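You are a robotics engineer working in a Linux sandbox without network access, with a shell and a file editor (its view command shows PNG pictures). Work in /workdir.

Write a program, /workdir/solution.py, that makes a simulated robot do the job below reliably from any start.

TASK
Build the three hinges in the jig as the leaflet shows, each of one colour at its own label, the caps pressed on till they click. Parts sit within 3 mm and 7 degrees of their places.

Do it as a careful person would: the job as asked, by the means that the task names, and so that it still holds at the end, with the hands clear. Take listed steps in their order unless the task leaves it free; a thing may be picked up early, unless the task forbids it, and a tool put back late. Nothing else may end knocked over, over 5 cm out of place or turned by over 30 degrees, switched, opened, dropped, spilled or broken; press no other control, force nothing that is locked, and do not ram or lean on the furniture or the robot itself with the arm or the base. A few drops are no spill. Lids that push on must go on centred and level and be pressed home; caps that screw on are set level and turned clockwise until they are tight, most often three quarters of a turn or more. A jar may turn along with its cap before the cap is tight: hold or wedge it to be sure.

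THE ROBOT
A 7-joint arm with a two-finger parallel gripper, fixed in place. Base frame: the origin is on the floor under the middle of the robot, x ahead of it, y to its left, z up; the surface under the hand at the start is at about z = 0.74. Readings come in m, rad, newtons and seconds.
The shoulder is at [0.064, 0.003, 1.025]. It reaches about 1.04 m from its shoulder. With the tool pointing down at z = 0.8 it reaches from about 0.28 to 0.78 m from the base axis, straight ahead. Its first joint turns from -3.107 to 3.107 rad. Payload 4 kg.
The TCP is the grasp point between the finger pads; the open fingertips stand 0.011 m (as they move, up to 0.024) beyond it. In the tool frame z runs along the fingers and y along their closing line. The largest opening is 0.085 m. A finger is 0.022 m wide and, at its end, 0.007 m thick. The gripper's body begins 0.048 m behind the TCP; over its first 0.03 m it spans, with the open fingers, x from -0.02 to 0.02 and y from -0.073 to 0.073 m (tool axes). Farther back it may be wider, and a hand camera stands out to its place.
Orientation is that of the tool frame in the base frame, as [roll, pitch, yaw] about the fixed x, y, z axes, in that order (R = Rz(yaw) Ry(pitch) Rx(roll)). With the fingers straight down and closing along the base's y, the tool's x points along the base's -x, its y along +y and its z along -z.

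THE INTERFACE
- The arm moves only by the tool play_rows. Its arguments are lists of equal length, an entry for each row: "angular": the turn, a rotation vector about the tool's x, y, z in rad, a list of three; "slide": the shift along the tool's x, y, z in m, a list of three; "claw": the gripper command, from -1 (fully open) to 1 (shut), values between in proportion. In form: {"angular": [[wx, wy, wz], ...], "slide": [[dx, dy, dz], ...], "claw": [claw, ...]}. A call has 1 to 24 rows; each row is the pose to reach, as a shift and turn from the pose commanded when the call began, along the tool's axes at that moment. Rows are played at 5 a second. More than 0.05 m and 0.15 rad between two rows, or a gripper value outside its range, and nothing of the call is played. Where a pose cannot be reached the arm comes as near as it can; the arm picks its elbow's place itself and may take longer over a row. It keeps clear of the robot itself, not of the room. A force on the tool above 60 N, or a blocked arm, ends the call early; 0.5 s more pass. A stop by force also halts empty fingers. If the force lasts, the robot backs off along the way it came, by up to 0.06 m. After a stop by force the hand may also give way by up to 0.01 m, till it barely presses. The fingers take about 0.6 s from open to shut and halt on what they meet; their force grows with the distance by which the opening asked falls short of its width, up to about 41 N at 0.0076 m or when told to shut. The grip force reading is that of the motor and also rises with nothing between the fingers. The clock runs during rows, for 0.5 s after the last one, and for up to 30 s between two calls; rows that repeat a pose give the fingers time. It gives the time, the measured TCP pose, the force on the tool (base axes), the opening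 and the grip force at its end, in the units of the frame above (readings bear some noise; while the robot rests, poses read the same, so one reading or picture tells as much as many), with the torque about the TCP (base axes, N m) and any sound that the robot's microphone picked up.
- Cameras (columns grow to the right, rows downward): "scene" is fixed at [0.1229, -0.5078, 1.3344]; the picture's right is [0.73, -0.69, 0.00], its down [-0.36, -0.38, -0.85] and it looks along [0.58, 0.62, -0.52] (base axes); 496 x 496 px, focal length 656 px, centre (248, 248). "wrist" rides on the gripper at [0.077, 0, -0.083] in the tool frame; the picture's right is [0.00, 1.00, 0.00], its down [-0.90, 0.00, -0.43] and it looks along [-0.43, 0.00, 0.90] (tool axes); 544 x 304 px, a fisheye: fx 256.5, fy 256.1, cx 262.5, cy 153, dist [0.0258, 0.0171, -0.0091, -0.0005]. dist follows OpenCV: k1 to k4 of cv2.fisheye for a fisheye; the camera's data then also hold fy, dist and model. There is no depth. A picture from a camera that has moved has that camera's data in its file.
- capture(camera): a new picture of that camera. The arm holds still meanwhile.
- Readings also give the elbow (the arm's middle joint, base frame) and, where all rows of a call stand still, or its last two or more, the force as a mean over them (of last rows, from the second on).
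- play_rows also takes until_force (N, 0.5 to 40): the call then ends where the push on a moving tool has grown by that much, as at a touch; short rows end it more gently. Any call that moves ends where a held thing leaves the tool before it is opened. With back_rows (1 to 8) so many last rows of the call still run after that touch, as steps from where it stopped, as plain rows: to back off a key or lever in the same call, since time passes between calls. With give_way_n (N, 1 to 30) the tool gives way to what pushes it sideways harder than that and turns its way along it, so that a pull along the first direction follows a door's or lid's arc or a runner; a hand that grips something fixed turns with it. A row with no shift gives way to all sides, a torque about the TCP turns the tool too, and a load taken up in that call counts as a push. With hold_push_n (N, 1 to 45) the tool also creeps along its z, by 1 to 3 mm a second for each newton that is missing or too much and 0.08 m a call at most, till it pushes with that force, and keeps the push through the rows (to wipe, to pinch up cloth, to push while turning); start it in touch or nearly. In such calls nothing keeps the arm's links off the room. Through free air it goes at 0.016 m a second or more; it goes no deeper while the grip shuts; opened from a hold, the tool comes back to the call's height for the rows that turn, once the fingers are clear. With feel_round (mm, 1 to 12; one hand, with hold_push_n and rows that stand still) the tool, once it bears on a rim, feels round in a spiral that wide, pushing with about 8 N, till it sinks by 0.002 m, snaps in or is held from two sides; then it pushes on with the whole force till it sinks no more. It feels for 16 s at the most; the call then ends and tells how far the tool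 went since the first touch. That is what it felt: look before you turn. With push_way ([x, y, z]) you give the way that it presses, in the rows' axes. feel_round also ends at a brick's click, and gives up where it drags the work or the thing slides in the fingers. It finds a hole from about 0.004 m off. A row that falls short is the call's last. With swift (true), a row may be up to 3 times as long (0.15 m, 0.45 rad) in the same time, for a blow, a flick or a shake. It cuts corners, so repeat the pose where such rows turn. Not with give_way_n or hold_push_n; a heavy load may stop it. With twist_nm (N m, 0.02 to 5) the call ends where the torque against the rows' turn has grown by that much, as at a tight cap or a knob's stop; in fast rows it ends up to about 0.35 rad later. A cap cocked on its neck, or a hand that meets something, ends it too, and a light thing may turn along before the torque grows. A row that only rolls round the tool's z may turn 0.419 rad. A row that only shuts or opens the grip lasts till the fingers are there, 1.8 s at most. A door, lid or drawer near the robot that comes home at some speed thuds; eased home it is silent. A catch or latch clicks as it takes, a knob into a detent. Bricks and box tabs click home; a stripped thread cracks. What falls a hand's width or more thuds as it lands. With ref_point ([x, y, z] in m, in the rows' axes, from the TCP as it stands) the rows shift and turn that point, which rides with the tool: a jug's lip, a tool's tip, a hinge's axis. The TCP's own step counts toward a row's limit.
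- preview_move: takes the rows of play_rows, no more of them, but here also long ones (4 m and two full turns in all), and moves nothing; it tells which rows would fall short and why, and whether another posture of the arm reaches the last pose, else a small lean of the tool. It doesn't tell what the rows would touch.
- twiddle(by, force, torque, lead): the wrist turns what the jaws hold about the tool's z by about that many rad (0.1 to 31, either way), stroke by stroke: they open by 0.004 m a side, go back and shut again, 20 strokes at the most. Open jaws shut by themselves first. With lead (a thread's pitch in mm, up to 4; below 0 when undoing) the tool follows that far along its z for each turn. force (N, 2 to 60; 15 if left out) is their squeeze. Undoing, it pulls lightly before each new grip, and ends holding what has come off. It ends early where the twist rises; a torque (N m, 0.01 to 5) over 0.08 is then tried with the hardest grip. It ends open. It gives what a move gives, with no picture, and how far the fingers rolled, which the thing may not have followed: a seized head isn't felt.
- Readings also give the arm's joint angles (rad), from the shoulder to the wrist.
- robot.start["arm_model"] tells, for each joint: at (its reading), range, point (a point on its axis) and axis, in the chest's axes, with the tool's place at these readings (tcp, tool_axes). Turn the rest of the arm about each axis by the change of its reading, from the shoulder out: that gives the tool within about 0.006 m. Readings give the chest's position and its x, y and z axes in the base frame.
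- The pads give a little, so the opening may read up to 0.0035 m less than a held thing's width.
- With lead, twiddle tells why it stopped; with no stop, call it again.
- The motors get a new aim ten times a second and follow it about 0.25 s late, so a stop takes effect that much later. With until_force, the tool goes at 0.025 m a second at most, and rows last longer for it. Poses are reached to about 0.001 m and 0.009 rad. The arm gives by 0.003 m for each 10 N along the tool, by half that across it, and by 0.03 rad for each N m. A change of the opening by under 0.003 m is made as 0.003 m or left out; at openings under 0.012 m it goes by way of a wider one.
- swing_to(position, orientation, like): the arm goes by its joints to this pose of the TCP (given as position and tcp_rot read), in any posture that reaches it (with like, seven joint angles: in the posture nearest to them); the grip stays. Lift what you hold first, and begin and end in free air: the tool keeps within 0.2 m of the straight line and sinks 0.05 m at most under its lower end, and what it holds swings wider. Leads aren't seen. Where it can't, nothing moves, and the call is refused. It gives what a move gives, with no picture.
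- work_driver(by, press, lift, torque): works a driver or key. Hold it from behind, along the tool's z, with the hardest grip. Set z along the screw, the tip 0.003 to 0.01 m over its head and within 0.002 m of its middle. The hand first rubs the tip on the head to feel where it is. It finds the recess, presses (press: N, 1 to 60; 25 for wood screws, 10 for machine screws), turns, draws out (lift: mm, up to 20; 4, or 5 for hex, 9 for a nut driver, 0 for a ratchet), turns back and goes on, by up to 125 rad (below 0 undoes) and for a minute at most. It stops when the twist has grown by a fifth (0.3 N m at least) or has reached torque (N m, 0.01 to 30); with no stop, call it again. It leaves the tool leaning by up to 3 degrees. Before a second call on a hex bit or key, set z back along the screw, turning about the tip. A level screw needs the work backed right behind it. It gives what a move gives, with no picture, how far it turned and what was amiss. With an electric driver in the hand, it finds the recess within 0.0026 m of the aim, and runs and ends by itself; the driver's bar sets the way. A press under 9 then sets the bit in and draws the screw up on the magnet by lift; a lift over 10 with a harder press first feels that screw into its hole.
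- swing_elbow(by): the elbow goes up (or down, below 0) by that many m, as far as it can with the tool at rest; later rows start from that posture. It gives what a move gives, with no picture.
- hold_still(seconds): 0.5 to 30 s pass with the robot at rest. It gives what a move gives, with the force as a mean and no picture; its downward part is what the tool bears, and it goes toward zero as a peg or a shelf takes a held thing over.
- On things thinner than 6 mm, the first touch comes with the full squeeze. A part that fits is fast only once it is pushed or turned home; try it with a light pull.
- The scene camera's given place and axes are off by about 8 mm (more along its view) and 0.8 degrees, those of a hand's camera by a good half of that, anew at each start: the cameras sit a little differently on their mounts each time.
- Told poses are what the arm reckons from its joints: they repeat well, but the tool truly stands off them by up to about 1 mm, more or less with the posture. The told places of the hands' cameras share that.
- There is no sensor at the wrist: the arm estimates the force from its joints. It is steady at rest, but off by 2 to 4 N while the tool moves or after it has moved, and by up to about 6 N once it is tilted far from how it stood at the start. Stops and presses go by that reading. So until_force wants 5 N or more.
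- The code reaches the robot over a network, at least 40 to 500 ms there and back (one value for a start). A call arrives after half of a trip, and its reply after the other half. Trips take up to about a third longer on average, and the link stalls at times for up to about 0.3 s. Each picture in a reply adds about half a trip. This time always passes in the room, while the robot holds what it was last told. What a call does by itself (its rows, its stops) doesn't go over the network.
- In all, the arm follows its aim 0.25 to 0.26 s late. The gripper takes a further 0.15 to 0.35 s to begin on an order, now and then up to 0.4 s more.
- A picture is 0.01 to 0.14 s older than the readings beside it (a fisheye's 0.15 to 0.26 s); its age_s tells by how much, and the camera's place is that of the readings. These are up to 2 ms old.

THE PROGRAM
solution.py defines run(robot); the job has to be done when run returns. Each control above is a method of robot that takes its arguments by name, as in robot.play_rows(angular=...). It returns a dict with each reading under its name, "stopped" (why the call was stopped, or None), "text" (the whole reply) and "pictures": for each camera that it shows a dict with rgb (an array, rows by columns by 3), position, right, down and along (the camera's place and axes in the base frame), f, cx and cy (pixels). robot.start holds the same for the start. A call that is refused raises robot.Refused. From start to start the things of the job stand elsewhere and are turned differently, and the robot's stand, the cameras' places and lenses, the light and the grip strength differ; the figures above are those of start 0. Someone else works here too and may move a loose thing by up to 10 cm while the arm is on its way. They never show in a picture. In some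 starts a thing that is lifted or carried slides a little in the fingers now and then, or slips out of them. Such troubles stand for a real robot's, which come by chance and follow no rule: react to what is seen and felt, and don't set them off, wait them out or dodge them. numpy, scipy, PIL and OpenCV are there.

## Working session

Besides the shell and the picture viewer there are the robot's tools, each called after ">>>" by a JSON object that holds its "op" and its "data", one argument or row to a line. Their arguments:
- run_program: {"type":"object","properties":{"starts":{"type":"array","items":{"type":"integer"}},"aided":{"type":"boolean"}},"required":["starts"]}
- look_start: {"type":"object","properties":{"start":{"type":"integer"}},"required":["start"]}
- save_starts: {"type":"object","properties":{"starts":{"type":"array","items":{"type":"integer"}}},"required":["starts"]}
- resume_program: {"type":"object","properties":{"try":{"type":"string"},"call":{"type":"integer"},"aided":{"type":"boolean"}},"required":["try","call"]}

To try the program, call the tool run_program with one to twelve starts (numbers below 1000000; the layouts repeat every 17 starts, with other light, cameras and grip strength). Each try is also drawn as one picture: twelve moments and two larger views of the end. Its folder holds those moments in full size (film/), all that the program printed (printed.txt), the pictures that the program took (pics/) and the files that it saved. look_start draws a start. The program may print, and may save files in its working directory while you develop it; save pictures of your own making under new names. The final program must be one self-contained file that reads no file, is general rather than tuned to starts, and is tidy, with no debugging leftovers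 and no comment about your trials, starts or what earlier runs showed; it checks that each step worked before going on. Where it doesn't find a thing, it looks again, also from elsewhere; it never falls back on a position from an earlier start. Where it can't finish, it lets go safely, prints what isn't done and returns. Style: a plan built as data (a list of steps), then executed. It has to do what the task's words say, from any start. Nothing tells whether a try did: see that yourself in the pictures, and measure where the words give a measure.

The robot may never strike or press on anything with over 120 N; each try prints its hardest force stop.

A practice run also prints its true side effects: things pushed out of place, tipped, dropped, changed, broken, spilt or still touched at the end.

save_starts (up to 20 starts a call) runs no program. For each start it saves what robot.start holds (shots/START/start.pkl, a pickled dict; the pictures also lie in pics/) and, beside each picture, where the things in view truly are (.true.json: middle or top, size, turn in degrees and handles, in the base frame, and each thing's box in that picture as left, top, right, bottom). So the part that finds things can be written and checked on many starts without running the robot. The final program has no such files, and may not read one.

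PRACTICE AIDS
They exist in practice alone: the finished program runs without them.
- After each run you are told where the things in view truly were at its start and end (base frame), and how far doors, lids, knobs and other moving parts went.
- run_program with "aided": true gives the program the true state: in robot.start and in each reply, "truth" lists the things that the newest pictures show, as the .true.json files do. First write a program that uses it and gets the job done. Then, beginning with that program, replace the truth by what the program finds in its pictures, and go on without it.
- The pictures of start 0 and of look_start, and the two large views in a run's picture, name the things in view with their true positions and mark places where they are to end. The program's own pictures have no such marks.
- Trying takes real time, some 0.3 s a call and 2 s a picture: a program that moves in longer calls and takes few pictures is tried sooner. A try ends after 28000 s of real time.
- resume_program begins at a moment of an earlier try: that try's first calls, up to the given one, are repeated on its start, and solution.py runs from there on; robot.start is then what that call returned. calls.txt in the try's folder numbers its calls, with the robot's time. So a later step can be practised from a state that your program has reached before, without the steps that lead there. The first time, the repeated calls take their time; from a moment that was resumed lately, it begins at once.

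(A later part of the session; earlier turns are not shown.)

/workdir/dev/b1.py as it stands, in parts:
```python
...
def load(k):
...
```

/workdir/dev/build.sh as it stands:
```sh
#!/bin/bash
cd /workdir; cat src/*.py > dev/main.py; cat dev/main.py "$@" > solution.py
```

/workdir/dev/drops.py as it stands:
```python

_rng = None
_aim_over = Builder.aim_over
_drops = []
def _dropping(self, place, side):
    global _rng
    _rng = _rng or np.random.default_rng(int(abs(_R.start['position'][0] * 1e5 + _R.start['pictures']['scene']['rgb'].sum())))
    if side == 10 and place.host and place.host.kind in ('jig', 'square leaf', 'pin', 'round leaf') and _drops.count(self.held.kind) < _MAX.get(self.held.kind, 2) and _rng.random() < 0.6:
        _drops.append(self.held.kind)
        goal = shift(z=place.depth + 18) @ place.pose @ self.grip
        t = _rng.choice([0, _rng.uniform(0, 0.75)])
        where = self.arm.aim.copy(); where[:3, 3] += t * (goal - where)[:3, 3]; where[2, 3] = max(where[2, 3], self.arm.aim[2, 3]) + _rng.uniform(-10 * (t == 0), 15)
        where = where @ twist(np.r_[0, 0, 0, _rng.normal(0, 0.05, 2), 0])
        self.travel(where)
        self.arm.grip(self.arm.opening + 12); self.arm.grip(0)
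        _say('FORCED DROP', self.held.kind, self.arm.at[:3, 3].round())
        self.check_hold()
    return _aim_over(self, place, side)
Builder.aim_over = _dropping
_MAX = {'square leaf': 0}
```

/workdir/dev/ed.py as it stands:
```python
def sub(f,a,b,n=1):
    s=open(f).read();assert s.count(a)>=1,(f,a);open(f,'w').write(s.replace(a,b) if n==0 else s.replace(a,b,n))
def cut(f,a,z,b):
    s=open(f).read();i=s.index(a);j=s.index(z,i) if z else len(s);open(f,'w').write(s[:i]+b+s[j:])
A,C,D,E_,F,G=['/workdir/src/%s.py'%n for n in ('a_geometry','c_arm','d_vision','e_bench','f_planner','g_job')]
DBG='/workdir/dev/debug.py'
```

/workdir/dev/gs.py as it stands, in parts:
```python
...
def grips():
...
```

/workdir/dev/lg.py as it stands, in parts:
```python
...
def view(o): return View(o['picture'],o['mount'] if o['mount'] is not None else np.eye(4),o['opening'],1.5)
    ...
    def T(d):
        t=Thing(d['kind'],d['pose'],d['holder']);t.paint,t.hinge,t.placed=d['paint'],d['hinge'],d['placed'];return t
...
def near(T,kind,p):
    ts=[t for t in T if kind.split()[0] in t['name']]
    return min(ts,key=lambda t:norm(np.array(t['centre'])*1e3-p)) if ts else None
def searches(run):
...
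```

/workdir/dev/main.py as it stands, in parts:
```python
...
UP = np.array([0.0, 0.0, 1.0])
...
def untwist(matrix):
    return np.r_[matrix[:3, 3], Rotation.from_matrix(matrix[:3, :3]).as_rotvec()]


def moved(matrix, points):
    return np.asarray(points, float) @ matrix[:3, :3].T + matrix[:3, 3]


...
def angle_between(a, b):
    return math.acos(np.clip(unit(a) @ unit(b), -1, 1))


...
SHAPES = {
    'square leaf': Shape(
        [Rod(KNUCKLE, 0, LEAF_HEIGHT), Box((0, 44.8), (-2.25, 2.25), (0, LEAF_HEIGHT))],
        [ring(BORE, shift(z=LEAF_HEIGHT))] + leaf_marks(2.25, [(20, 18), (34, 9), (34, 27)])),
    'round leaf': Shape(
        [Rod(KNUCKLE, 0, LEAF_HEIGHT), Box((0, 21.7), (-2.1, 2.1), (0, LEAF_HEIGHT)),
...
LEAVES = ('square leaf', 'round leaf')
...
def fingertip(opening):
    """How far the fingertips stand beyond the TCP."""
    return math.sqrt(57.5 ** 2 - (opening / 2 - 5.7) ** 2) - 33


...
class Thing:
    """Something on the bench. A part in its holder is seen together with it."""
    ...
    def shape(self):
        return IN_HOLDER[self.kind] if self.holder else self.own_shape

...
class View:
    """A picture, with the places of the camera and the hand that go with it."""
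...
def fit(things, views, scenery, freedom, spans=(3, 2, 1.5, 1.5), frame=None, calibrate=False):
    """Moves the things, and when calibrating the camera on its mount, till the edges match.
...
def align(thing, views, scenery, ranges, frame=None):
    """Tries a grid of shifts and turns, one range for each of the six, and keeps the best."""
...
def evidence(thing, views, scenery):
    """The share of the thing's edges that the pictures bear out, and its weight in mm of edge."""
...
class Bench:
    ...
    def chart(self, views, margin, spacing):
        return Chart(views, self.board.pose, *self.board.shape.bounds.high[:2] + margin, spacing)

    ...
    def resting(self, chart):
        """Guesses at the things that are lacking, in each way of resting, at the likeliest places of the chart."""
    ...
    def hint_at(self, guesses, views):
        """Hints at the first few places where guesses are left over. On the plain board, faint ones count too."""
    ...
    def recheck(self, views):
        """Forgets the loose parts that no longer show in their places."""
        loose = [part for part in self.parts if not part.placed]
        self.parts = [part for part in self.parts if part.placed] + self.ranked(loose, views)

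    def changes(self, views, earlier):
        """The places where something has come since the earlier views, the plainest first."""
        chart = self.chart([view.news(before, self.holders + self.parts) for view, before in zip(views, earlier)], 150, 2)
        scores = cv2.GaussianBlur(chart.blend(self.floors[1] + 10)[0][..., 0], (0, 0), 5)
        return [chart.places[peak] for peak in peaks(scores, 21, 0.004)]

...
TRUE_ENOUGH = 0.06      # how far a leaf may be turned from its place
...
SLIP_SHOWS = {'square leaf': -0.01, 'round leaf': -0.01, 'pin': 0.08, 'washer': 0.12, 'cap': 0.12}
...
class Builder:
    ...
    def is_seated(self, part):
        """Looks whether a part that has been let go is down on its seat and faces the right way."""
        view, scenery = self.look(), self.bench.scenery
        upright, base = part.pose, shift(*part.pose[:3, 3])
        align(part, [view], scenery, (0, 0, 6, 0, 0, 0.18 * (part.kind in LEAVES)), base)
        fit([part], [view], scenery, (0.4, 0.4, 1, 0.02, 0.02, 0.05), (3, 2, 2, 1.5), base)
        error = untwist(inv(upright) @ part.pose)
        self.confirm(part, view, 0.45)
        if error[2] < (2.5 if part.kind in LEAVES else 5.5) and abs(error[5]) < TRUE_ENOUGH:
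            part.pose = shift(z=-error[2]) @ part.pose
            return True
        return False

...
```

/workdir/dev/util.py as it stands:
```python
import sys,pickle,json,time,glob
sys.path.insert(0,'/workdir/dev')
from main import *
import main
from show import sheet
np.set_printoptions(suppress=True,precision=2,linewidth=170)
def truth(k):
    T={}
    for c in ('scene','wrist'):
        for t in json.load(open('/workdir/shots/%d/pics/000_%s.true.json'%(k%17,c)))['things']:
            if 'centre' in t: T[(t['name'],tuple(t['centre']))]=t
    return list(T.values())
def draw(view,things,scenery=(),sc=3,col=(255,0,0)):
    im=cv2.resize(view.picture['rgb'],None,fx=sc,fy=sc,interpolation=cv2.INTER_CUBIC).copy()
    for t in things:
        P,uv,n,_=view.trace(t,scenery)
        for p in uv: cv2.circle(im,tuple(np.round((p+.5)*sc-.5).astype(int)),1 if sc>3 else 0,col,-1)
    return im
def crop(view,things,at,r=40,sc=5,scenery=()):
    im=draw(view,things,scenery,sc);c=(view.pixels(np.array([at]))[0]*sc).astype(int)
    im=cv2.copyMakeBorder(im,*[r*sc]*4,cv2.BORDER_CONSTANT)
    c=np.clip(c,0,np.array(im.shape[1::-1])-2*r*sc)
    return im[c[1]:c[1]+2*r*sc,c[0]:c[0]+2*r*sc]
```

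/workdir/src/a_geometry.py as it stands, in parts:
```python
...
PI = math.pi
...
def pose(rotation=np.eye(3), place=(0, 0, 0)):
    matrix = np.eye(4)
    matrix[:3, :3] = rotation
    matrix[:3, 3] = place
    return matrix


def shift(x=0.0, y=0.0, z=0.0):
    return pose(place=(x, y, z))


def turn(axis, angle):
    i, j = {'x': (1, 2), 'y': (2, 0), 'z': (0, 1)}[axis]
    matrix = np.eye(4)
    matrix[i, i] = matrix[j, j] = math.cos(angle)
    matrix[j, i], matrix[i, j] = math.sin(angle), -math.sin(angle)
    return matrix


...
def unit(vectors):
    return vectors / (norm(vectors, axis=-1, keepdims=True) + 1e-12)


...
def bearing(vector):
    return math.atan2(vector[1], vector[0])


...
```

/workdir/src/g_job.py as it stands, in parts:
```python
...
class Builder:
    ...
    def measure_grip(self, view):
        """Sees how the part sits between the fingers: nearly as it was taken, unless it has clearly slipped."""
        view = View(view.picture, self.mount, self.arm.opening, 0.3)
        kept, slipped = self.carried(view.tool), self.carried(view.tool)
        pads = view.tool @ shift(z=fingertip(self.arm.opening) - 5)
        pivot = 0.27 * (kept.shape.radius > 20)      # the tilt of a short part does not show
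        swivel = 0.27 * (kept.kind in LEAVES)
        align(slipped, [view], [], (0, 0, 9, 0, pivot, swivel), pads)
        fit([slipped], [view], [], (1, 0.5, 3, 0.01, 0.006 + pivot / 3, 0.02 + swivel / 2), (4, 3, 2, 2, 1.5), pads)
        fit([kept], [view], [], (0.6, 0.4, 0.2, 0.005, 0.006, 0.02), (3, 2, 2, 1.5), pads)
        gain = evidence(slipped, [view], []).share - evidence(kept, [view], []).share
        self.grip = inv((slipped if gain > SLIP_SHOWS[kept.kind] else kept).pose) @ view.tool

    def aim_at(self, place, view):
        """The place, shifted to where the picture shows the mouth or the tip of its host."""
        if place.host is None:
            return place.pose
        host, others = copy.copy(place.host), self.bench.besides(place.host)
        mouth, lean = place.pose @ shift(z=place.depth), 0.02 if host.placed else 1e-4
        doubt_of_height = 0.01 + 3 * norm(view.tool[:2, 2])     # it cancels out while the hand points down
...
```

View /workdir/tmp/a.png

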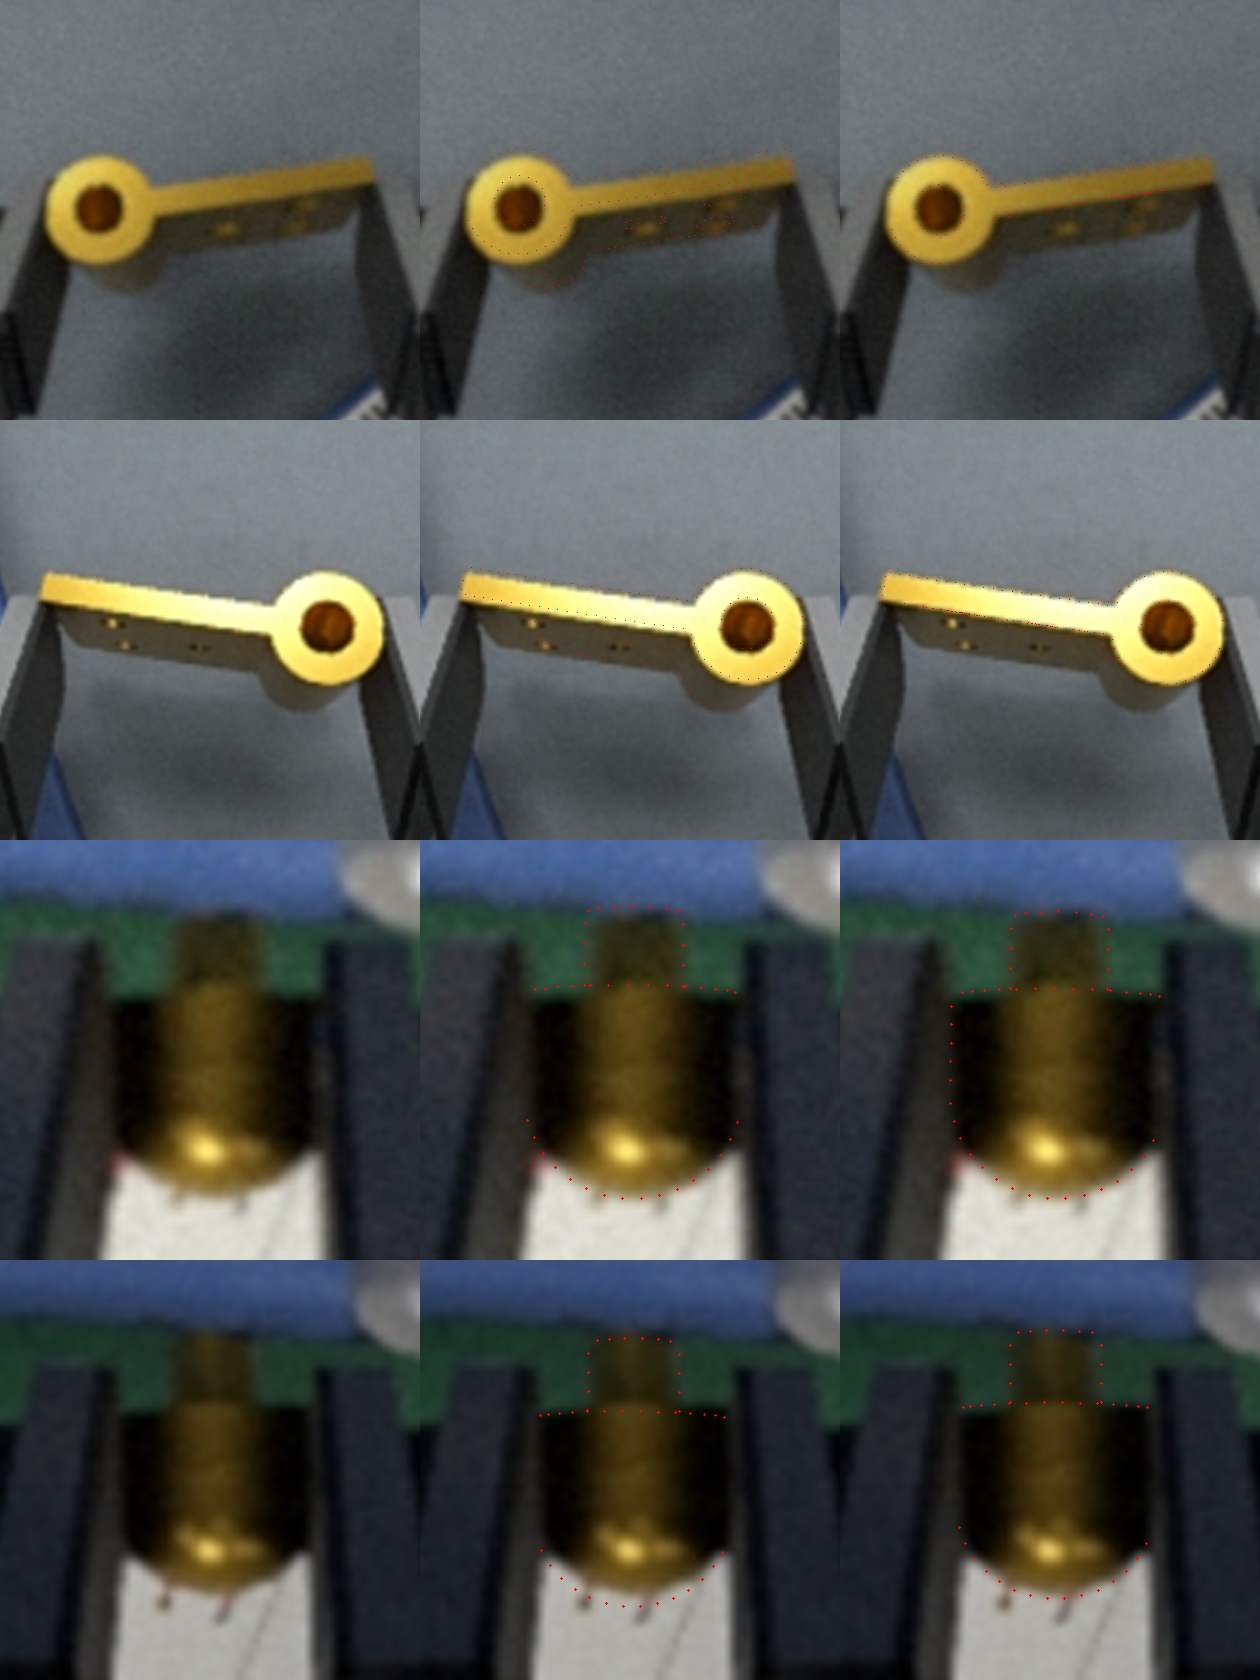

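```bash
cd /workdir && ls runs | grep -c . && ls runs/*/log.pkl | wc -l && du -sh runs && df -h . | tail -1 && cat > dev/s1.py <<'E'
from lg import *
import os
out=[]
for f in sorted(glob.glob('/workdir/runs/*/log.pkl')):
    run=f.split('/')[-2]
    if run<'012': continue
    try: L=pickle.load(open(f,'rb'))
    except Exception as e: print(run,e);continue
    TR={o['n']:o['reply'].get('truth') for o in L if 'reply' in o and o['reply'].get('truth')}
    RP={o['n']:o for o in L if 'reply' in o}
    last=None
    for o in L:
        if o.get('tag')=='locate': last=o;first=True
        if o.get('tag')=='grip' and last is not None and o['n'] in TR:
            kind=o['part'][0];m=SHAPES[kind].middle
            t=near([t for t in TR[o['n']] if 'centre' in t],kind,moved(o['prior'],m))
            t0=near([t for t in TR.get(last['n'],[]) if 'centre' in t],kind,moved(last['part'][1],m))
            if not t or not t0: continue
            out.append(dict(run=run,n=o['n'],first=first,kind=kind,picture=o['picture'],mount=o['mount'],opening=o['opening'],prior=o['prior'],est=o['part'][1],true=np.array(t['centre'])*1e3,tilt=t.get('tilt'),bias=moved(last['part'][1],m)-np.array(t0['centre'])*1e3,at=o['at']))
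            first=False
pickle.dump(out,open('/workdir/tmp/grips.pkl','wb'));print(len(out))
E
dev/py dev/s1.py && dev/py - <<'E'
from lg import *
G=pickle.load(open('tmp/grips.pkl','rb'))
for g in G:
    if not g['first']: continue
    m=SHAPES[g['kind']].middle;R=g['at'][:3,:3]
    d=g['true']+g['bias']-moved(g['prior'],m);e=moved(g['est'],m)-moved(g['prior'],m)
    if norm(d)>2.6 or (norm(e)>1.5 and g['kind'] not in LEAVES):
        print(g['run'],g['n'],g['kind'],'p%.0f'%math.degrees(math.atan2(R[2,0],-R[2,2])),'w%.0f'%g['opening'],'true(tool)',(R.T@d).round(1),'est',(R.T@e).round(1),'tilt',g['tilt'],'%.0f'%math.degrees(angle_between(g['est'][:3,2],UP)))
E
```

```text
74
72
7.3G	runs
/dev/vda        252G   11G   72G  13% /
875
012_start9 138 pin p0 w8 true(tool) [0.2 0.2 0.2] est [-0.8  0.5  1.8] tilt 0 0
012_start9 340 cap p0 w18 true(tool) [-0.1  0.2 -0.6] est [ 1.7  0.  -2.9] tilt 0 1
013_start4 181 pin p16 w8 true(tool) [-0.   0.1 -0.8] est [ 1.1 -0.   2. ] tilt 0 5
013_start4 415 pin p8 w8 true(tool) [ 0.2  0.8 -0.1] est [-2.5 -0.5  5.6] tilt 90 70
013_start5 175 pin p8 w8 true(tool) [ 0.8 -0.4  0.1] est [ 1.1  0.1 -4.5] tilt 0 5
014_start34 81 cap p-49 w17 true(tool) [-2.5  0.4 -0.8] est [-1.8  0.2  0.5] tilt 2 0
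014_start39 470 cap p8 w18 true(tool) [ 0.5  0.  -1.2] est [ 1.1  0.3 -2.1] tilt 1 0
014_start41 415 cap p-0 w18 true(tool) [ 0.6 -0.4 -0.3] est [ 1.3  0.  -2.2] tilt 0 0
014_start41 472 cap p0 w18 true(tool) [ 0.2  0.5 -1.2] est [ 1.   0.  -1.9] tilt 0 0
014_start50 707 cap p0 w17 true(tool) [ 0.5  0.4 -1.5] est [ 1.  -0.1 -2.3] tilt 0 0
015_start52 144 pin p0 w8 true(tool) [-0.  -0.2  0.1] est [0.6 0.  1.4] tilt 0 1
015_start55 426 pin p0 w8 true(tool) [-0.5 -0.3  0.3] est [-0.7 -0.3  3.3] tilt 0 0
015_start55 457 pin p-0 w8 true(tool) [ 0.4  0.1 -1. ] est [-0.7 -0.4  3.3] tilt 0 1
015_start55 479 pin p-0 w8 true(tool) [-0.1 -0.6 -0.5] est [-0.7 -0.4  3.2] tilt 0 1
015_start55 501 pin p0 w8 true(tool) [ 0.2 -0.2 -0.7] est [-0.4 -0.4  3.7] tilt 0 1
017_start25 322 pin p0 w8 true(tool) [ 0.  -0.5 -0.6] est [ 0.3  0.2 -2.1] tilt 179 2
017_start29 535 pin p0 w8 true(tool) [ 1.  -1.  -0.4] est [-0.9  0.5  4.8] tilt 88 87
018_start101 599 pin p-41 w8 true(tool) [-0.3 -1.2  1.1] est [0.7 0.6 4.3] tilt 90 86
018_start101 738 pin p41 w8 true(tool) [-1.8  0.3  1.1] est [1.2 0.1 1.9] tilt 179 6
018_start102 439 pin p-41 w8 true(tool) [-1.3 -1.3  1.1] est [-0.3  0.1 -1.7] tilt 90 93
018_start102 563 pin p49 w8 true(tool) [ 0.6 -3.6  3.5] est [-0.1  0.1  0.8] tilt 3 3
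018_start102 1161 pin p49 w8 true(tool) [ 2.9 -1.   2. ] est [-0.1  0.  -0. ] tilt 2 1
018_start102 1505 pin p49 w8 true(tool) [ 1.9 -0.2  2.7] est [-0.3 -0.  -0. ] tilt 1 1
018_start106 494 pin p57 w8 true(tool) [ 8.4 -0.   0.7] est [-1.2 -0.  -2. ] tilt 13 5
018_start106 657 pin p-49 w8 true(tool) [-2.6  0.2  0.8] est [-0.   0.1 -0. ] tilt 4 2
018_start106 722 pin p41 w8 true(tool) [6.8 0.3 0.1] est [-0.2  0.2 -0.1] tilt 8 2
018_start108 338 pin p49 w8 true(tool) [ 1.5 -0.1  2.3] est [-0.1 -0.2 -0. ] tilt 1 0
018_start108 399 pin p49 w8 true(tool) [ 3.3 -0.3  1.6] est [ 1.1 -0.   1.2] tilt 3 4
018_start108 631 pin p-33 w8 true(tool) [-3.1  0.6  2.1] est [-0.9 -0.2 -0. ] tilt 179 1
018_start108 654 pin p-41 w8 true(tool) [-1.1 -2.2 -0.9] est [0.2 0.  0. ] tilt 90 90
018_start108 891 pin p49 w8 true(tool) [ 2.2 -1.2  1.8] est [-0.1 -0.4 -0. ] tilt 178 0
018_start108 913 pin p50 w8 true(tool) [ 0.1 -1.6 -0.2] est [-0.9 -0.8  2. ] tilt 90 89
018_start108 953 pin p49 w8 true(tool) [ 2.  -0.5  1.8] est [-0.1 -0.4 -0. ] tilt 1 0
018_start109 570 pin p49 w8 true(tool) [ 2.2  0.8 -3. ] est [-0.2 -0.1  2.9] tilt 3 3
018_start109 592 pin p-41 w8 true(tool) [ 0.1 -0.1  0.4] est [0.8 0.3 3.8] tilt 90 86
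018_start109 722 pin p41 w8 true(tool) [-2.9  3.1  1.1] est [0.3 0.1 0. ] tilt 179 1
018_start109 873 pin p41 w8 true(tool) [ 4.7 -0.7  0.1] est [-0.2  0.   4.3] tilt 3 4
018_start109 961 pin p-41 w8 true(tool) [0.3 0.2 0.5] est [1.2 0.5 4.5] tilt 90 84
018_start109 1084 pin p-41 w8 true(tool) [-0.4 -0.6 -0.6] est [1.  0.4 4. ] tilt 90 84
018_start115 527 pin p-41 w8 true(tool) [-1.5 -0.7  2.1] est [ 0.5 -0.4  0. ] tilt 90 90
018_start115 671 pin p49 w8 true(tool) [-0.4  0.1  0.1] est [ 0.3  0.1 -1.7] tilt 1 1
018_start115 691 pin p-41 w8 true(tool) [-0.3 -1.5  1. ] est [-0.5 -0.6 -1.7] tilt 90 93
018_start115 877 pin p49 w8 true(tool) [ 1.9 -0.2  1.8] est [-1.1  0.4 -5.8] tilt 178 7
018_start115 1470 pin p57 w8 true(tool) [-1.  -2.4  1.4] est [-1.   1.   0.8] tilt 2 3
019_start101 229 square leaf p0 w17 true(tool) [-300.1  -71.9   40.2] est [-0.   0.1 -0.5] tilt 0 1
019_start101 513 round leaf p-0 w17 true(tool) [-132.2   -4.5   94.6] est [-0.   0.2 -0.7] tilt 0 1
019_start102 389 cap p-0 w18 true(tool) [ 0.1  0.3 -0.8] est [ 0.6  0.2 -1.5] tilt 0 0
019_start108 93 round leaf p-33 w48 true(tool) [-3.  -0.2 -0.8] est [-0.8  0.2 -2.6] tilt 90 91
019_start109 983 cap p57 w18 true(tool) [-3.3 -0.1 -1.1] est [ 0.8  0.3 -4.4] tilt 46 0
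020_start109 600 cap p-4 w18 true(tool) [ 0.3 -0.3 -1.9] est [-0.3  0.  -1.5] tilt 86 86
020_start140 388 pin p17 w8 true(tool) [ 0.7  0.6 -0.5] est [ 0.1 -0.4  1.7] tilt 0 3
020_start149 293 washer p0 w17 true(tool) [0.3 0.3 1.3] est [1.6 0.3 0.2] tilt 0 0
020_start152 140 cap p-49 w18 true(tool) [ 0.3 -0.1 -0.6] est [-1.5  0.3  1.7] tilt 1 0
```

```bash
cd /workdir && grep -n "def facing" -A8 src/a_geometry.py && cat > dev/s2.py <<'E'
from lg import *
G=pickle.load(open('tmp/grips.pkl','rb'))
def old(g,v):
    kept,slipped=Thing(g['kind'],g['prior']),Thing(g['kind'],g['prior'])
    pads = v.tool @ shift(z=fingertip(g['opening']) - 5)
    pivot = 0.27 * (kept.shape.radius > 20);swivel = 0.27 * (kept.kind in LEAVES)
    align(slipped, [v], [], (0, 0, 9, 0, pivot, swivel), pads)
    fit([slipped], [v], [], (1, 0.5, 3, 0.01, 0.006 + pivot / 3, 0.02 + swivel / 2), (4, 3, 2, 2, 1.5), pads)
    fit([kept], [v], [], (0.6, 0.4, 0.2, 0.005, 0.006, 0.02), (3, 2, 2, 1.5), pads)
    gain = evidence(slipped, [v], []).share - evidence(kept, [v], []).share
    return slipped if gain > SLIP_SHOWS[kept.kind] else kept
def new(g,v):
    kept,slipped=Thing(g['kind'],g['prior']),Thing(g['kind'],g['prior'])
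    pads = v.tool @ shift(z=fingertip(g['opening']) - 5)
    level=shift(*pads[:3,3]) @ turn('z',bearing(pads[:3,1])-PI/2)
    short=kept.shape.radius<20
    end_on=kept.kind in LEAVES and abs(unit(kept.middle-v.eye)@kept.pose[:3,2])>0.9
    pivot = 0.27 * (not short and not end_on);swivel = 0.27 * (kept.kind in LEAVES)
    fr=level if short else pads
    align(slipped, [v], [], (0, 0, 9, 0, pivot, swivel), fr)
    fit([slipped], [v], [], (0.2 if short else 1, 0.5, 3, 0.01, 0.006 + pivot / 3, 0.02 + swivel / 2), (4, 3, 2, 2, 1.5), fr)
    fit([kept], [v], [], (0.6, 0.4, 0.2, 0.005, 0.006, 0.02), (3, 2, 2, 1.5), pads)
    gain = evidence(slipped, [v], []).share - evidence(kept, [v], []).share
    return slipped if gain > SLIP_SHOWS[kept.kind] else kept
def none(g,v): return Thing(g['kind'],g['prior'])
R={}
for g in G:
    if not g['first']: continue
    v=View(g['picture'],g['mount'],g['opening'],0.3);m=SHAPES[g['kind']].middle
    if norm(g['true']-moved(g['prior'],m))>20 or g['kind']=='pin': continue
    sight=abs(unit(moved(g['prior'],m)-v.eye)@g['prior'][:3,2])
    key=(g['kind'],'pitched' if abs(v.tool[2,0])>0.4 else 'down','endon' if sight>.9 else '')
    row=[]
    for f in (none,old,new):
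        t=f(g,v);tl=math.degrees(angle_between(t.pose[:3,2],UP));tt=g['tilt'] or 0
        row+=[norm((t.middle-g['true']-g['bias'])[:2]),min(abs(tl-tt),abs(180-tl-tt))]
    R.setdefault(key,[]).append(row)
    if abs(row[2]-row[4])>.6: print(g['run'],g['n'],key,np.round(row,1))
for k,r in sorted(R.items()):
    r=np.array(r);print(k,len(r),'rms',np.sqrt((r**2).mean(0)).round(2),'max',r.max(0).round(1))
E
dev/py dev/s2.py
```

```text
75:def facing(way):
76-    """A turn that takes the z axis along the way."""
77-    return turn('z', bearing(way)) @ turn('y', angle_between(way, UP))
78-
79-
80-def yaws(where, count):
81-    return [where @ turn('z', yaw) for yaw in np.linspace(0, 2 * PI, count, endpoint=False)]
82-
83-
013_start16 181 ('square leaf', 'pitched', 'endon') [ 0.7  0.8  5.5 14.6  0.6  0.2]
015_start53 322 ('square leaf', 'pitched', 'endon') [0.5 0.8 1.6 3.5 0.5 0.8]
015_start67 103 ('square leaf', 'pitched', 'endon') [ 0.2  0.9  4.2 12.4  0.4  0.6]
018_start100 168 ('square leaf', 'pitched', 'endon') [ 0.5  0.2  4.4 15.   0.6  0.3]
018_start101 135 ('square leaf', 'pitched', 'endon') [ 0.6  0.8  3.8 12.4  0.8  0.3]
019_start109 313 ('square leaf', 'pitched', 'endon') [ 0.8  0.2  4.4 13.4  0.6  0.8]
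019_start109 983 ('cap', 'pitched', 'endon') [ 2.7 45.7  0.7 45.8  2.7 45.7]
020_start100 128 ('square leaf', 'pitched', 'endon') [ 1.1  0.4  4.6 13.7  0.2  0.7]
020_start101 132 ('square leaf', 'pitched', 'endon') [ 2.6  0.9  6.5 12.1  1.9  0.6]
020_start106 158 ('cap', 'down', '') [1.5 4.1 0.4 4.  1.4 4. ]
020_start109 207 ('square leaf', 'pitched', 'endon') [ 1.3  0.3  4.7 12.8  0.5  0.3]
020_start152 113 ('square leaf', 'pitched', 'endon') [ 1.9  0.8  4.5 12.2  0.1  0.9]
020_start152 140 ('cap', 'pitched', '') [0.7 0.9 3.  0.7 0.9 0.7]
('cap', 'down', '') 66 rms [0.74 9.49 0.71 9.49 0.71 9.49] max [ 2.  51.6  1.9 51.6  1.9 51.6]
('cap', 'down', 'endon') 6 rms [0.8  0.44 0.69 0.42 0.69 0.42] max [1.3 0.9 1.  0.9 1.  0.9]
('cap', 'pitched', '') 18 rms [1.1  1.22 1.29 1.08 1.11 1.08] max [2.2 2.9 3.  2.3 1.9 2.3]
('cap', 'pitched', 'endon') 5 rms [ 1.5  20.83  0.92 20.88  1.48 20.84] max [ 2.7 45.7  1.5 45.8  2.7 45.7]
('round leaf', 'down', '') 61 rms [0.8  0.85 0.84 0.72 0.84 0.72] max [1.5 3.6 1.8 2.  1.8 2. ]
('round leaf', 'down', 'endon') 9 rms [0.67 0.84 0.74 1.35 0.71 1.08] max [0.9 2.  1.  2.7 1.  2. ]
('round leaf', 'pitched', '') 21 rms [1.03 0.57 1.37 1.28 1.37 1.28] max [2.2 1.  3.4 2.9 3.4 2.9]
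('round leaf', 'pitched', 'endon') 9 rms [0.89 0.49 1.28 0.76 1.22 0.55] max [2.1 1.  2.9 1.5 2.7 1. ]
('square leaf', 'down', '') 129 rms [0.79 0.94 0.92 0.77 0.92 0.77] max [2.3 4.8 2.7 3.3 2.7 3.3]
('square leaf', 'down', 'endon') 21 rms [0.66 0.41 0.7  0.74 0.77 0.57] max [1.3 0.9 1.4 1.4 1.5 1.4]
('square leaf', 'pitched', '') 5 rms [0.85 1.42 1.48 1.39 1.48 1.39] max [1.1 2.9 2.  3.  2.  3. ]
('square leaf', 'pitched', 'endon') 19 rms [1.11 0.57 3.41 9.13 0.94 0.55] max [ 2.6  0.9  6.5 15.   2.2  1. ]
('washer', 'down', '') 72 rms [0.57 0.39 0.58 0.38 0.58 0.38] max [1.1 1.9 1.3 1.8 1.3 1.8]
('washer', 'down', 'endon') 7 rms [0.49 0.46 0.64 0.47 0.64 0.47] max [0.8 0.7 1.  0.8 1.  0.8]
```

```bash
cd /workdir && dev/py - <<'E'
from ed import *
cut(G,"        pivot = 0.27 * (kept.shape.radius > 20)","        gain = evidence(slipped",'''        fit([kept], [view], [], (0.6, 0.4, 0.2, 0.005, 0.006, 0.02), (3, 2, 2, 1.5), pads)

        # A picture tells neither the distance nor the tilt of a short part, nor the tilt of a leaf seen end on.
        short, leaf = kept.shape.radius < 20, kept.kind in LEAVES
        end_on = abs(unit(kept.middle - view.eye) @ kept.pose[:3, 2]) > 0.9
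        across, pivot, swivel = 0.2 if short and not end_on else 1, 0.27 * (not (short or leaf and end_on)), 0.27 * leaf
        frame = shift(*pads[:3, 3]) @ turn('z', bearing(pads[:3, 1]) - PI / 2) if short else pads
        align(slipped, [view], [], (0, 0, 9, 0, pivot, swivel), frame)
        fit([slipped], [view], [], (across, 0.5, 3, 0.01, 0.006 + pivot / 3, 0.02 + swivel / 2), (4, 3, 2, 2, 1.5), frame)
''')
E
bash dev/build.sh dev/debug.py; sed -n '/def measure_grip/,/def aim_at/p' src/g_job.py
for s in 100 101 106 109 140 149 152; do echo "--- $s"; grep "press\|===== cap" runs/020_start$s/trace.txt | cut -c1-200; done
```

```text
    def measure_grip(self, view):
        """Sees how the part sits between the fingers: nearly as it was taken, unless it has clearly slipped."""
        view = View(view.picture, self.mount, self.arm.opening, 0.3)
        kept, slipped = self.carried(view.tool), self.carried(view.tool)
        pads = view.tool @ shift(z=fingertip(self.arm.opening) - 5)
        fit([kept], [view], [], (0.6, 0.4, 0.2, 0.005, 0.006, 0.02), (3, 2, 2, 1.5), pads)

        # A picture tells neither the distance nor the tilt of a short part, nor the tilt of a leaf seen end on.
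        short, leaf = kept.shape.radius < 20, kept.kind in LEAVES
        end_on = abs(unit(kept.middle - view.eye) @ kept.pose[:3, 2]) > 0.9
        across, pivot, swivel = 0.2 if short and not end_on else 1, 0.27 * (not (short or leaf and end_on)), 0.27 * leaf
        frame = shift(*pads[:3, 3]) @ turn('z', bearing(pads[:3, 1]) - PI / 2) if short else pads
        align(slipped, [view], [], (0, 0, 9, 0, pivot, swivel), frame)
        fit([slipped], [view], [], (across, 0.5, 3, 0.01, 0.006 + pivot / 3, 0.02 + swivel / 2), (4, 3, 2, 2, 1.5), frame)
        gain = evidence(slipped, [view], []).share - evidence(kept, [view], []).share
        self.grip = inv((slipped if gain > SLIP_SHOWS[kept.kind] else kept).pose) @ view.tool

    def aim_at(self, place, view):
--- 100
[568] ===== cap 0
[599] press 1 tip [647.35 185.9  853.48] w 0.0 moved [ 0.3 -0.5 -0.9] peak 19.0 force [1.8 0.1 4.2]
[600] pressed home True cap [646.85 185.47 832.3 ]
[600] ===== cap 1
[631] press 2 tip [647.6   86.21 853.68] w 0.0 moved [-0.3  0.  -0.8] peak 17.9 force [ 2.1 -1.6  2.1]
[632] pressed home True cap [646.69  85.96 832.21]
[632] ===== cap 2
[664] press 3 tip [648.75 -14.79 853.58] w 0.0 moved [-0.6  0.1 -0.9] peak 22.1 force [ 2.4 -1.4  5.2]
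[665] pressed home True cap [647.27 -14.93 831.74]
--- 101
[488] ===== cap 0
[520] press 1 tip [638.9  106.86 853.28] w 0.0 moved [-0.2 -0.2 -0.9] peak 23.7 force [-0.3  0.5  5. ]
[521] pressed home True cap [637.53 106.53 831.1 ]
[521] ===== cap 1
[552] press 2 tip [672.92  13.35 853.28] w 0.0 moved [ 0.1  0.  -0.8] peak 20.4 force [-0.5  0.2  7.4]
[553] pressed home True cap [672.12  13.63 830.67]
[553] ===== cap 2
[583] press 3 tip [707.83 -81.03 853.48] w 0.0 moved [ 0.  -0.2 -1.1] peak 16.9 force [-0.6 -0.7  4.4]
[584] pressed home True cap [707.05 -81.22 830.52]
--- 106
[556] ===== cap 0
[588] press 1 tip [ 428.42 -533.71  853.08] w 0.0 moved [-0.6 -0.2 -0.9] peak 21.9 force [ 0.8 -1.3  4. ]
[589] pressed home True cap [ 427.6  -532.83  831.45]
[589] ===== cap 1
[623] press 2 tip [ 376.96 -619.41  852.85] w 0.0 moved [-0.3 -0.2 -0.8] peak 25.6 force [-0.1 -1.2  5.7]
[624] pressed home True cap [ 377.29 -619.29  831.53]
[624] ===== cap 2
[658] press 3 tip [ 327.09 -703.68  852.68] w 0.0 moved [-0.4 -0.4 -1.1] peak 21.9 force [ 0.4 -1.   3.7]
[659] pressed home True cap [ 326.78 -705.53  831.3 ]
--- 109
[507] ===== cap 0
[541] press 1 tip [698.81 135.88 853.68] w 0.0 moved [ 0.  -0.2 -1.2] peak 25.8 force [-1.6  1.1  5.2]
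[542] pressed home True cap [697.93 135.95 831.93]
[542] ===== cap 1
[555] ===== cap 1
[684] press 2 tip [697.67  35.46 853.78] w 0.0 moved [-0.4  0.  -1. ] peak 17.9 force [-1.6  0.3  3.8]
[685] pressed home True cap [696.85  35.05 831.96]
[685] ===== cap 2
[728] press 3 tip [699.03 -65.46 853.78] w 0.0 moved [ 0.1 -0.3 -1.2] peak 22.0 force [-1.7  0.2  2.8]
[729] pressed home True cap [697.83 -64.47 831.94]
--- 140
[605] ===== cap 0
[639] press 1 tip [ 428.19 -534.29  853.48] w 0.0 moved [-0.7  0.4 -1.2] peak 26.0 force [-1.   0.7  2.7]
[640] pressed home True cap [ 427.62 -533.34  831.59]
[640] ===== cap 1
[674] press 2 tip [ 377.26 -618.2   853.54] w 0.0 moved [-0.3  0.2 -1.4] peak 23.5 force [0.3 0.6 3.2]
[675] pressed home True cap [ 377.03 -618.82  831.77]
[675] ===== cap 2
[711] press 3 tip [ 327.47 -702.34  852.63] w 0.0 moved [ 0.2  0.2 -1. ] peak 25.4 force [-3.   1.2  2.9]
[712] pressed home True cap [ 327.13 -704.24  831.75]
--- 149
[392] ===== cap 0
[423] press 1 tip [697.4   34.96 853.28] w 0.0 moved [ 0.3 -0.3 -1. ] peak 16.5 force [-0.8  0.1  2.1]
[424] pressed home True cap [696.6   35.22 831.97]
[424] ===== cap 1
[456] press 2 tip [697.93 -64.11 853.48] w 0.0 moved [-0.1 -0.4 -1.1] peak 18.1 force [-0.8 -0.6  1.8]
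[457] pressed home True cap [697.66 -63.76 832.73]
[457] ===== cap 2
[489] press 3 tip [ 697.15 -163.02  853.28] w 0.0 moved [ 0.1 -0.3 -1.1] peak 19.0 force [-1.4 -0.7  2.3]
[490] pressed home True cap [ 696.43 -162.94  832.33]
--- 152
[580] ===== cap 0
[609] press 1 tip [639.11 106.21 852.48] w 0.0 moved [-0.4 -0.1 -0.8] peak 13.5 force [1.  1.2 4.7]
[610] pressed home True cap [637.58 105.68 830.93]
[610] ===== cap 1
[640] press 2 tip [673.34  12.79 852.58] w 0.0 moved [ 0.1 -0.2 -1.2] peak 15.7 force [0.2 0.8 4. ]
[641] pressed home True cap [672.14  12.78 830.76]
[641] ===== cap 2
[671] press 3 tip [706.11 -81.57 852.48] w 0.0 moved [ 0.1  0.4 -0.9] peak 15.4 force [-0.3 -0.3  3.2]
[672] pressed home True cap [706.1  -81.94 830.52]
```

```bash
cd /workdir && for s in 100 101 106 109 140 149 152; do echo "--- $s touches: $(grep -c touch runs/020_start$s/trace.txt) $(grep 'real time' runs/020_start$s/trace.txt)"; grep "TROUBLE in mount\|seat False\|TIGHT\|heard\|search\|NUMER" runs/020_start$s/trace.txt | grep -v snap | cut -c1-170; done; sed -n '/===== square leaf 0/,$p' runs/020_start140/trace.txt | grep -B4 -A6 touch | cut -c1-170 | head -120
```

```text
--- 100 touches: 4 [666] real time 1936.553879737854
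[163] TROUBLE in mount_part the square leaf is not where it should be
[369] TROUBLE in mount_part the round leaf slipped out of the hand
[522] seat False [  0.01  -0.93   1.61   2.59   2.5  -62.99] e0.58 off [ 1.3 -1.   2.2] tilt 2/0
--- 101 touches: 2 [585] real time 1868.2810039520264
[126] TIGHT way 1 r535 p-42 h103 r559 p49 h150
[199] TROUBLE in mount_part the square leaf is not where it should be
[422] seat False [-0.17 -0.45  2.57  2.38  0.62  3.94] e0.84 off [-0.  -1.5  2. ] tilt 1/0
--- 106 touches: 4 [660] real time 2028.795077085495
--- 109 touches: 6 [730] real time 2257.4497442245483
[241] TROUBLE in mount_part the square leaf is not where it should be
[553] TROUBLE in mount_part the cap slipped out of the hand
--- 140 touches: 5 [713] real time 2276.850614786148
[561] seat False [ 0.07 -0.25  3.04 15.54  3.55 -4.52] e0.58 off [-0.1 -0.3  3.3] tilt 2/1
[583] seat False [  0.22  -0.58   3.13  15.75  10.58 -32.85] e0.64 off [-0.3 -0.4  3.3] tilt 3/1
--- 149 touches: 1 [491] real time 1481.0190572738647
--- 152 touches: 14 [673] real time 2068.339888572693
[107] TIGHT way 1 r534 p-43 h102 r556 p49 h150
[197] TIGHT way 1 r555 p-50 h-136 r542 p-50 h-136
[217] TIGHT way 1 r555 p-50 h-136 r539 p-50 h-136
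[270] TROUBLE in mount_part the square leaf is not where it should be
[533] locate [ 0.45 -0.35 -0.  ] e0.76 off [0.3 0.  0.3] tilt 0/0
[539] picked w 18.1 grip change [ 0.26 -0.   -0.3  -0.   -0.   -0.  ]
[542] in hand foot [-1.2   1.1   0.63] turn [-26.93 -25.74 -15.89] e0.60 off [0.3 1.  0.3] tilt 0/3
[542] host shift [-0.05 -0.36  0.  ] goal [ 327.25 -701.83  843.17]
[547]     touch [ 327.2 -702.1  868.5]
[552] in hand foot [0.01 0.51 0.93] turn [-13.67  19.09  -9.3 ] e0.71 off [ 0.2  0.9 -2. ] tilt 2/1
[552] host shift [ 0.31 -0.3   0.  ] goal [ 327.27 -701.91  844.45]
[557] lowered: foot off [-0.65  0.41 -0.65] force [-1.5  0.6 -0.5] w 18.1
[561] seat False [ 0.07 -0.25  3.04 15.54  3.55 -4.52] e0.58 off [-0.1 -0.3  3.3] tilt 2/1
[561] plan c1.2 g0.7 w18 r775 p16 h-107 -> r774 p16 h-107 pin
[565] locate [ 0.    0.04 -0.  ] e0.61 off [-0.3 -0.1  3.3] tilt 2/1
```

```bash
cd /workdir && cat > dev/s3.py <<'E'
from lg import *
out=[]
for f in sorted(glob.glob('/workdir/runs/*/log.pkl')):
    run=f.split('/')[-2]
    if run<'013': continue
    L=pickle.load(open(f,'rb'))
    TR={o['n']:o['reply'].get('truth') for o in L if 'reply' in o and o['reply'].get('truth')}
    for o in L:
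        if o.get('tag')=='seat' and o['n'] in TR:
            kind=o['part'][0];m=SHAPES[kind].middle
            t=near([t for t in TR[o['n']] if 'centre' in t],kind,moved(o['prior'],m))
            out.append(dict(run=run,n=o['n'],kind=kind,picture=o['picture'],mount=o['mount'],opening=o['opening'],prior=o['prior'],est=o['part'][1],t=t,at=o['at'],things=o['things']))
pickle.dump(out,open('/workdir/tmp/seats.pkl','wb'));print(len(out))
E
dev/py dev/s3.py && dev/py - <<'E'
from lg import *
S=pickle.load(open('tmp/seats.pkl','rb'));Z={'square leaf':778,'pin':800,'washer':798,'round leaf':819}
R={}
for s in S:
    if s['kind'] not in Z or not s['t']: continue
    v=View(s['picture'],s['mount'],s['opening']);part=Thing(s['kind'],s['prior'])
    sc=[Thing(k,p,h) for k,p,h in s['things'] if not (k==s['kind'] and norm(p[:3,3]-s['est'][:3,3])<3)]
    up,base=part.pose,shift(*part.pose[:3,3])
    align(part,[v],sc,(0,0,6,0,0,0.18*(part.kind in LEAVES)),base)
    fit([part],[v],sc,(0.4,0.4,1,0.02,0.02,0.05),(3,2,2,1.5),base)
    e=untwist(inv(up)@part.pose);tz=s['t']['centre'][2]*1e3-Z[s['kind']]
    R.setdefault(s['kind'],[]).append((e[2]-tz,e[5]))
    if abs(tz)>1.2 or (s['kind'] in LEAVES and (e[2]>2 or abs(e[5])>.045)): print(s['run'],s['n'],s['kind'],'est dz %.1f yaw %.1f'%(e[2],math.degrees(e[5])),'true dz %.0f'%tz,'tilt',s['t']['tilt'],'yaw',{k:v for k,v in s['t'].items() if 'turn' in k or 'yaw' in k},'prior %.1f'%math.degrees(bearing(up[:3,0])))
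for k,r in R.items(): r=np.array(r);print(k,len(r),r.mean(0),r.std(0),r.max(0),r.min(0))
E
```

```text
375
014_start38 171 square leaf est dz 4.2 yaw 0.0 true dz 0 tilt 0 yaw {'yaw': -120.0} prior -120.1
014_start38 227 square leaf est dz 3.4 yaw 5.6 true dz 0 tilt 0 yaw {'yaw': -120.0} prior -120.1
014_start50 672 round leaf est dz 2.2 yaw -1.0 true dz 0 tilt 1 yaw {'yaw': 110.0} prior 110.2
017_start25 511 round leaf est dz 2.4 yaw 0.2 true dz 0 tilt 1 yaw {'yaw': 85.0} prior 85.2
019_start101 248 square leaf est dz 1.5 yaw 0.3 true dz -10 tilt 0 yaw {'yaw': 109.0} prior -69.7
019_start101 388 pin est dz -1.0 yaw -0.0 true dz -14 tilt 0 yaw {'yaw': -137.0} prior -174.7
019_start101 523 round leaf est dz 0.9 yaw -10.5 true dz -41 tilt 0 yaw {'yaw': -71.0} prior 110.3
020_start100 522 round leaf est dz 1.6 yaw -3.6 true dz 0 tilt 2 yaw {'yaw': 89.0} prior 89.9
020_start101 422 round leaf est dz 2.6 yaw 0.2 true dz 0 tilt 1 yaw {'yaw': 110.0} prior 110.3
020_start140 561 round leaf est dz 3.0 yaw -0.3 true dz 0 tilt 2 yaw {'yaw': 60.0} prior 59.6
020_start140 583 round leaf est dz 3.1 yaw -1.9 true dz 0 tilt 3 yaw {'yaw': 58.0} prior 59.6
020_start140 605 round leaf est dz 2.3 yaw -2.6 true dz 0 tilt 2 yaw {'yaw': 57.0} prior 59.6
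square leaf 130 [0.56 0.  ] [1.23 0.01] [11.54  0.1 ] [-1.15 -0.02]
pin 101 [ 0.78 -0.  ] [1.71 0.  ] [12.99  0.  ] [-2.01 -0.  ]
washer 76 [ 0.85 -0.  ] [1.02 0.  ] [3.58 0.  ] [-1.6 -0. ]
round leaf 68 [ 0.77 -0.01] [5.2  0.03] [41.85  0.02] [-2.93 -0.18]
```

```bash
cd /workdir && dev/py - <<'E'
from ed import *
sub(G,"if error[2] < (2.5 if part.kind in LEAVES else 5.5) and abs(error[5]) < TRUE_ENOUGH:","if error[2] < 5.5 and abs(error[5]) < TRUE_ENOUGH:")
E
bash dev/build.sh dev/debug.py dev/drops.py; grep -l "search 0" runs/01[89]*/trace.txt; cat > dev/t_search.py <<'E'
from lg import *
for run in sys.argv[1:]:
  for n,b,new,old,T in searches(run):
    t0=time.time();b.hints=[]
    b.recheck(new);b.hint_at(b.resting(b.chart(new,110,1.3)),new);ch=b.changes(new,old)[:3]
    lost=[(t['name'],t['centre']) for t in T if any(k in t['name'] for k in('leaf','pin','cap','washer')) and 'leaflet' not in t['name'] and all(norm(moved(p.pose,p.own_shape.middle)-np.array(t['centre'])*1e3)>12 for p in b.parts)]
    print(run,n,'hints',np.round(b.hints).tolist(),'changes',np.round(ch).tolist(),'lost',lost,'%.0fs'%(time.time()-t0))
E
dev/py dev/t_search.py 019_start109 019_start100
```

```text
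runs/018_start106/trace.txt
runs/018_start115/trace.txt
runs/019_start100/trace.txt
runs/019_start101/trace.txt
019_start100 722 hints [] changes [[657.0, 52.0, 0.0], [899.0, 104.0, 0.0], [775.0, 142.0, 0.0]] lost [('hinge cap', [0.646, -0.016, 0.843])] 10s
```

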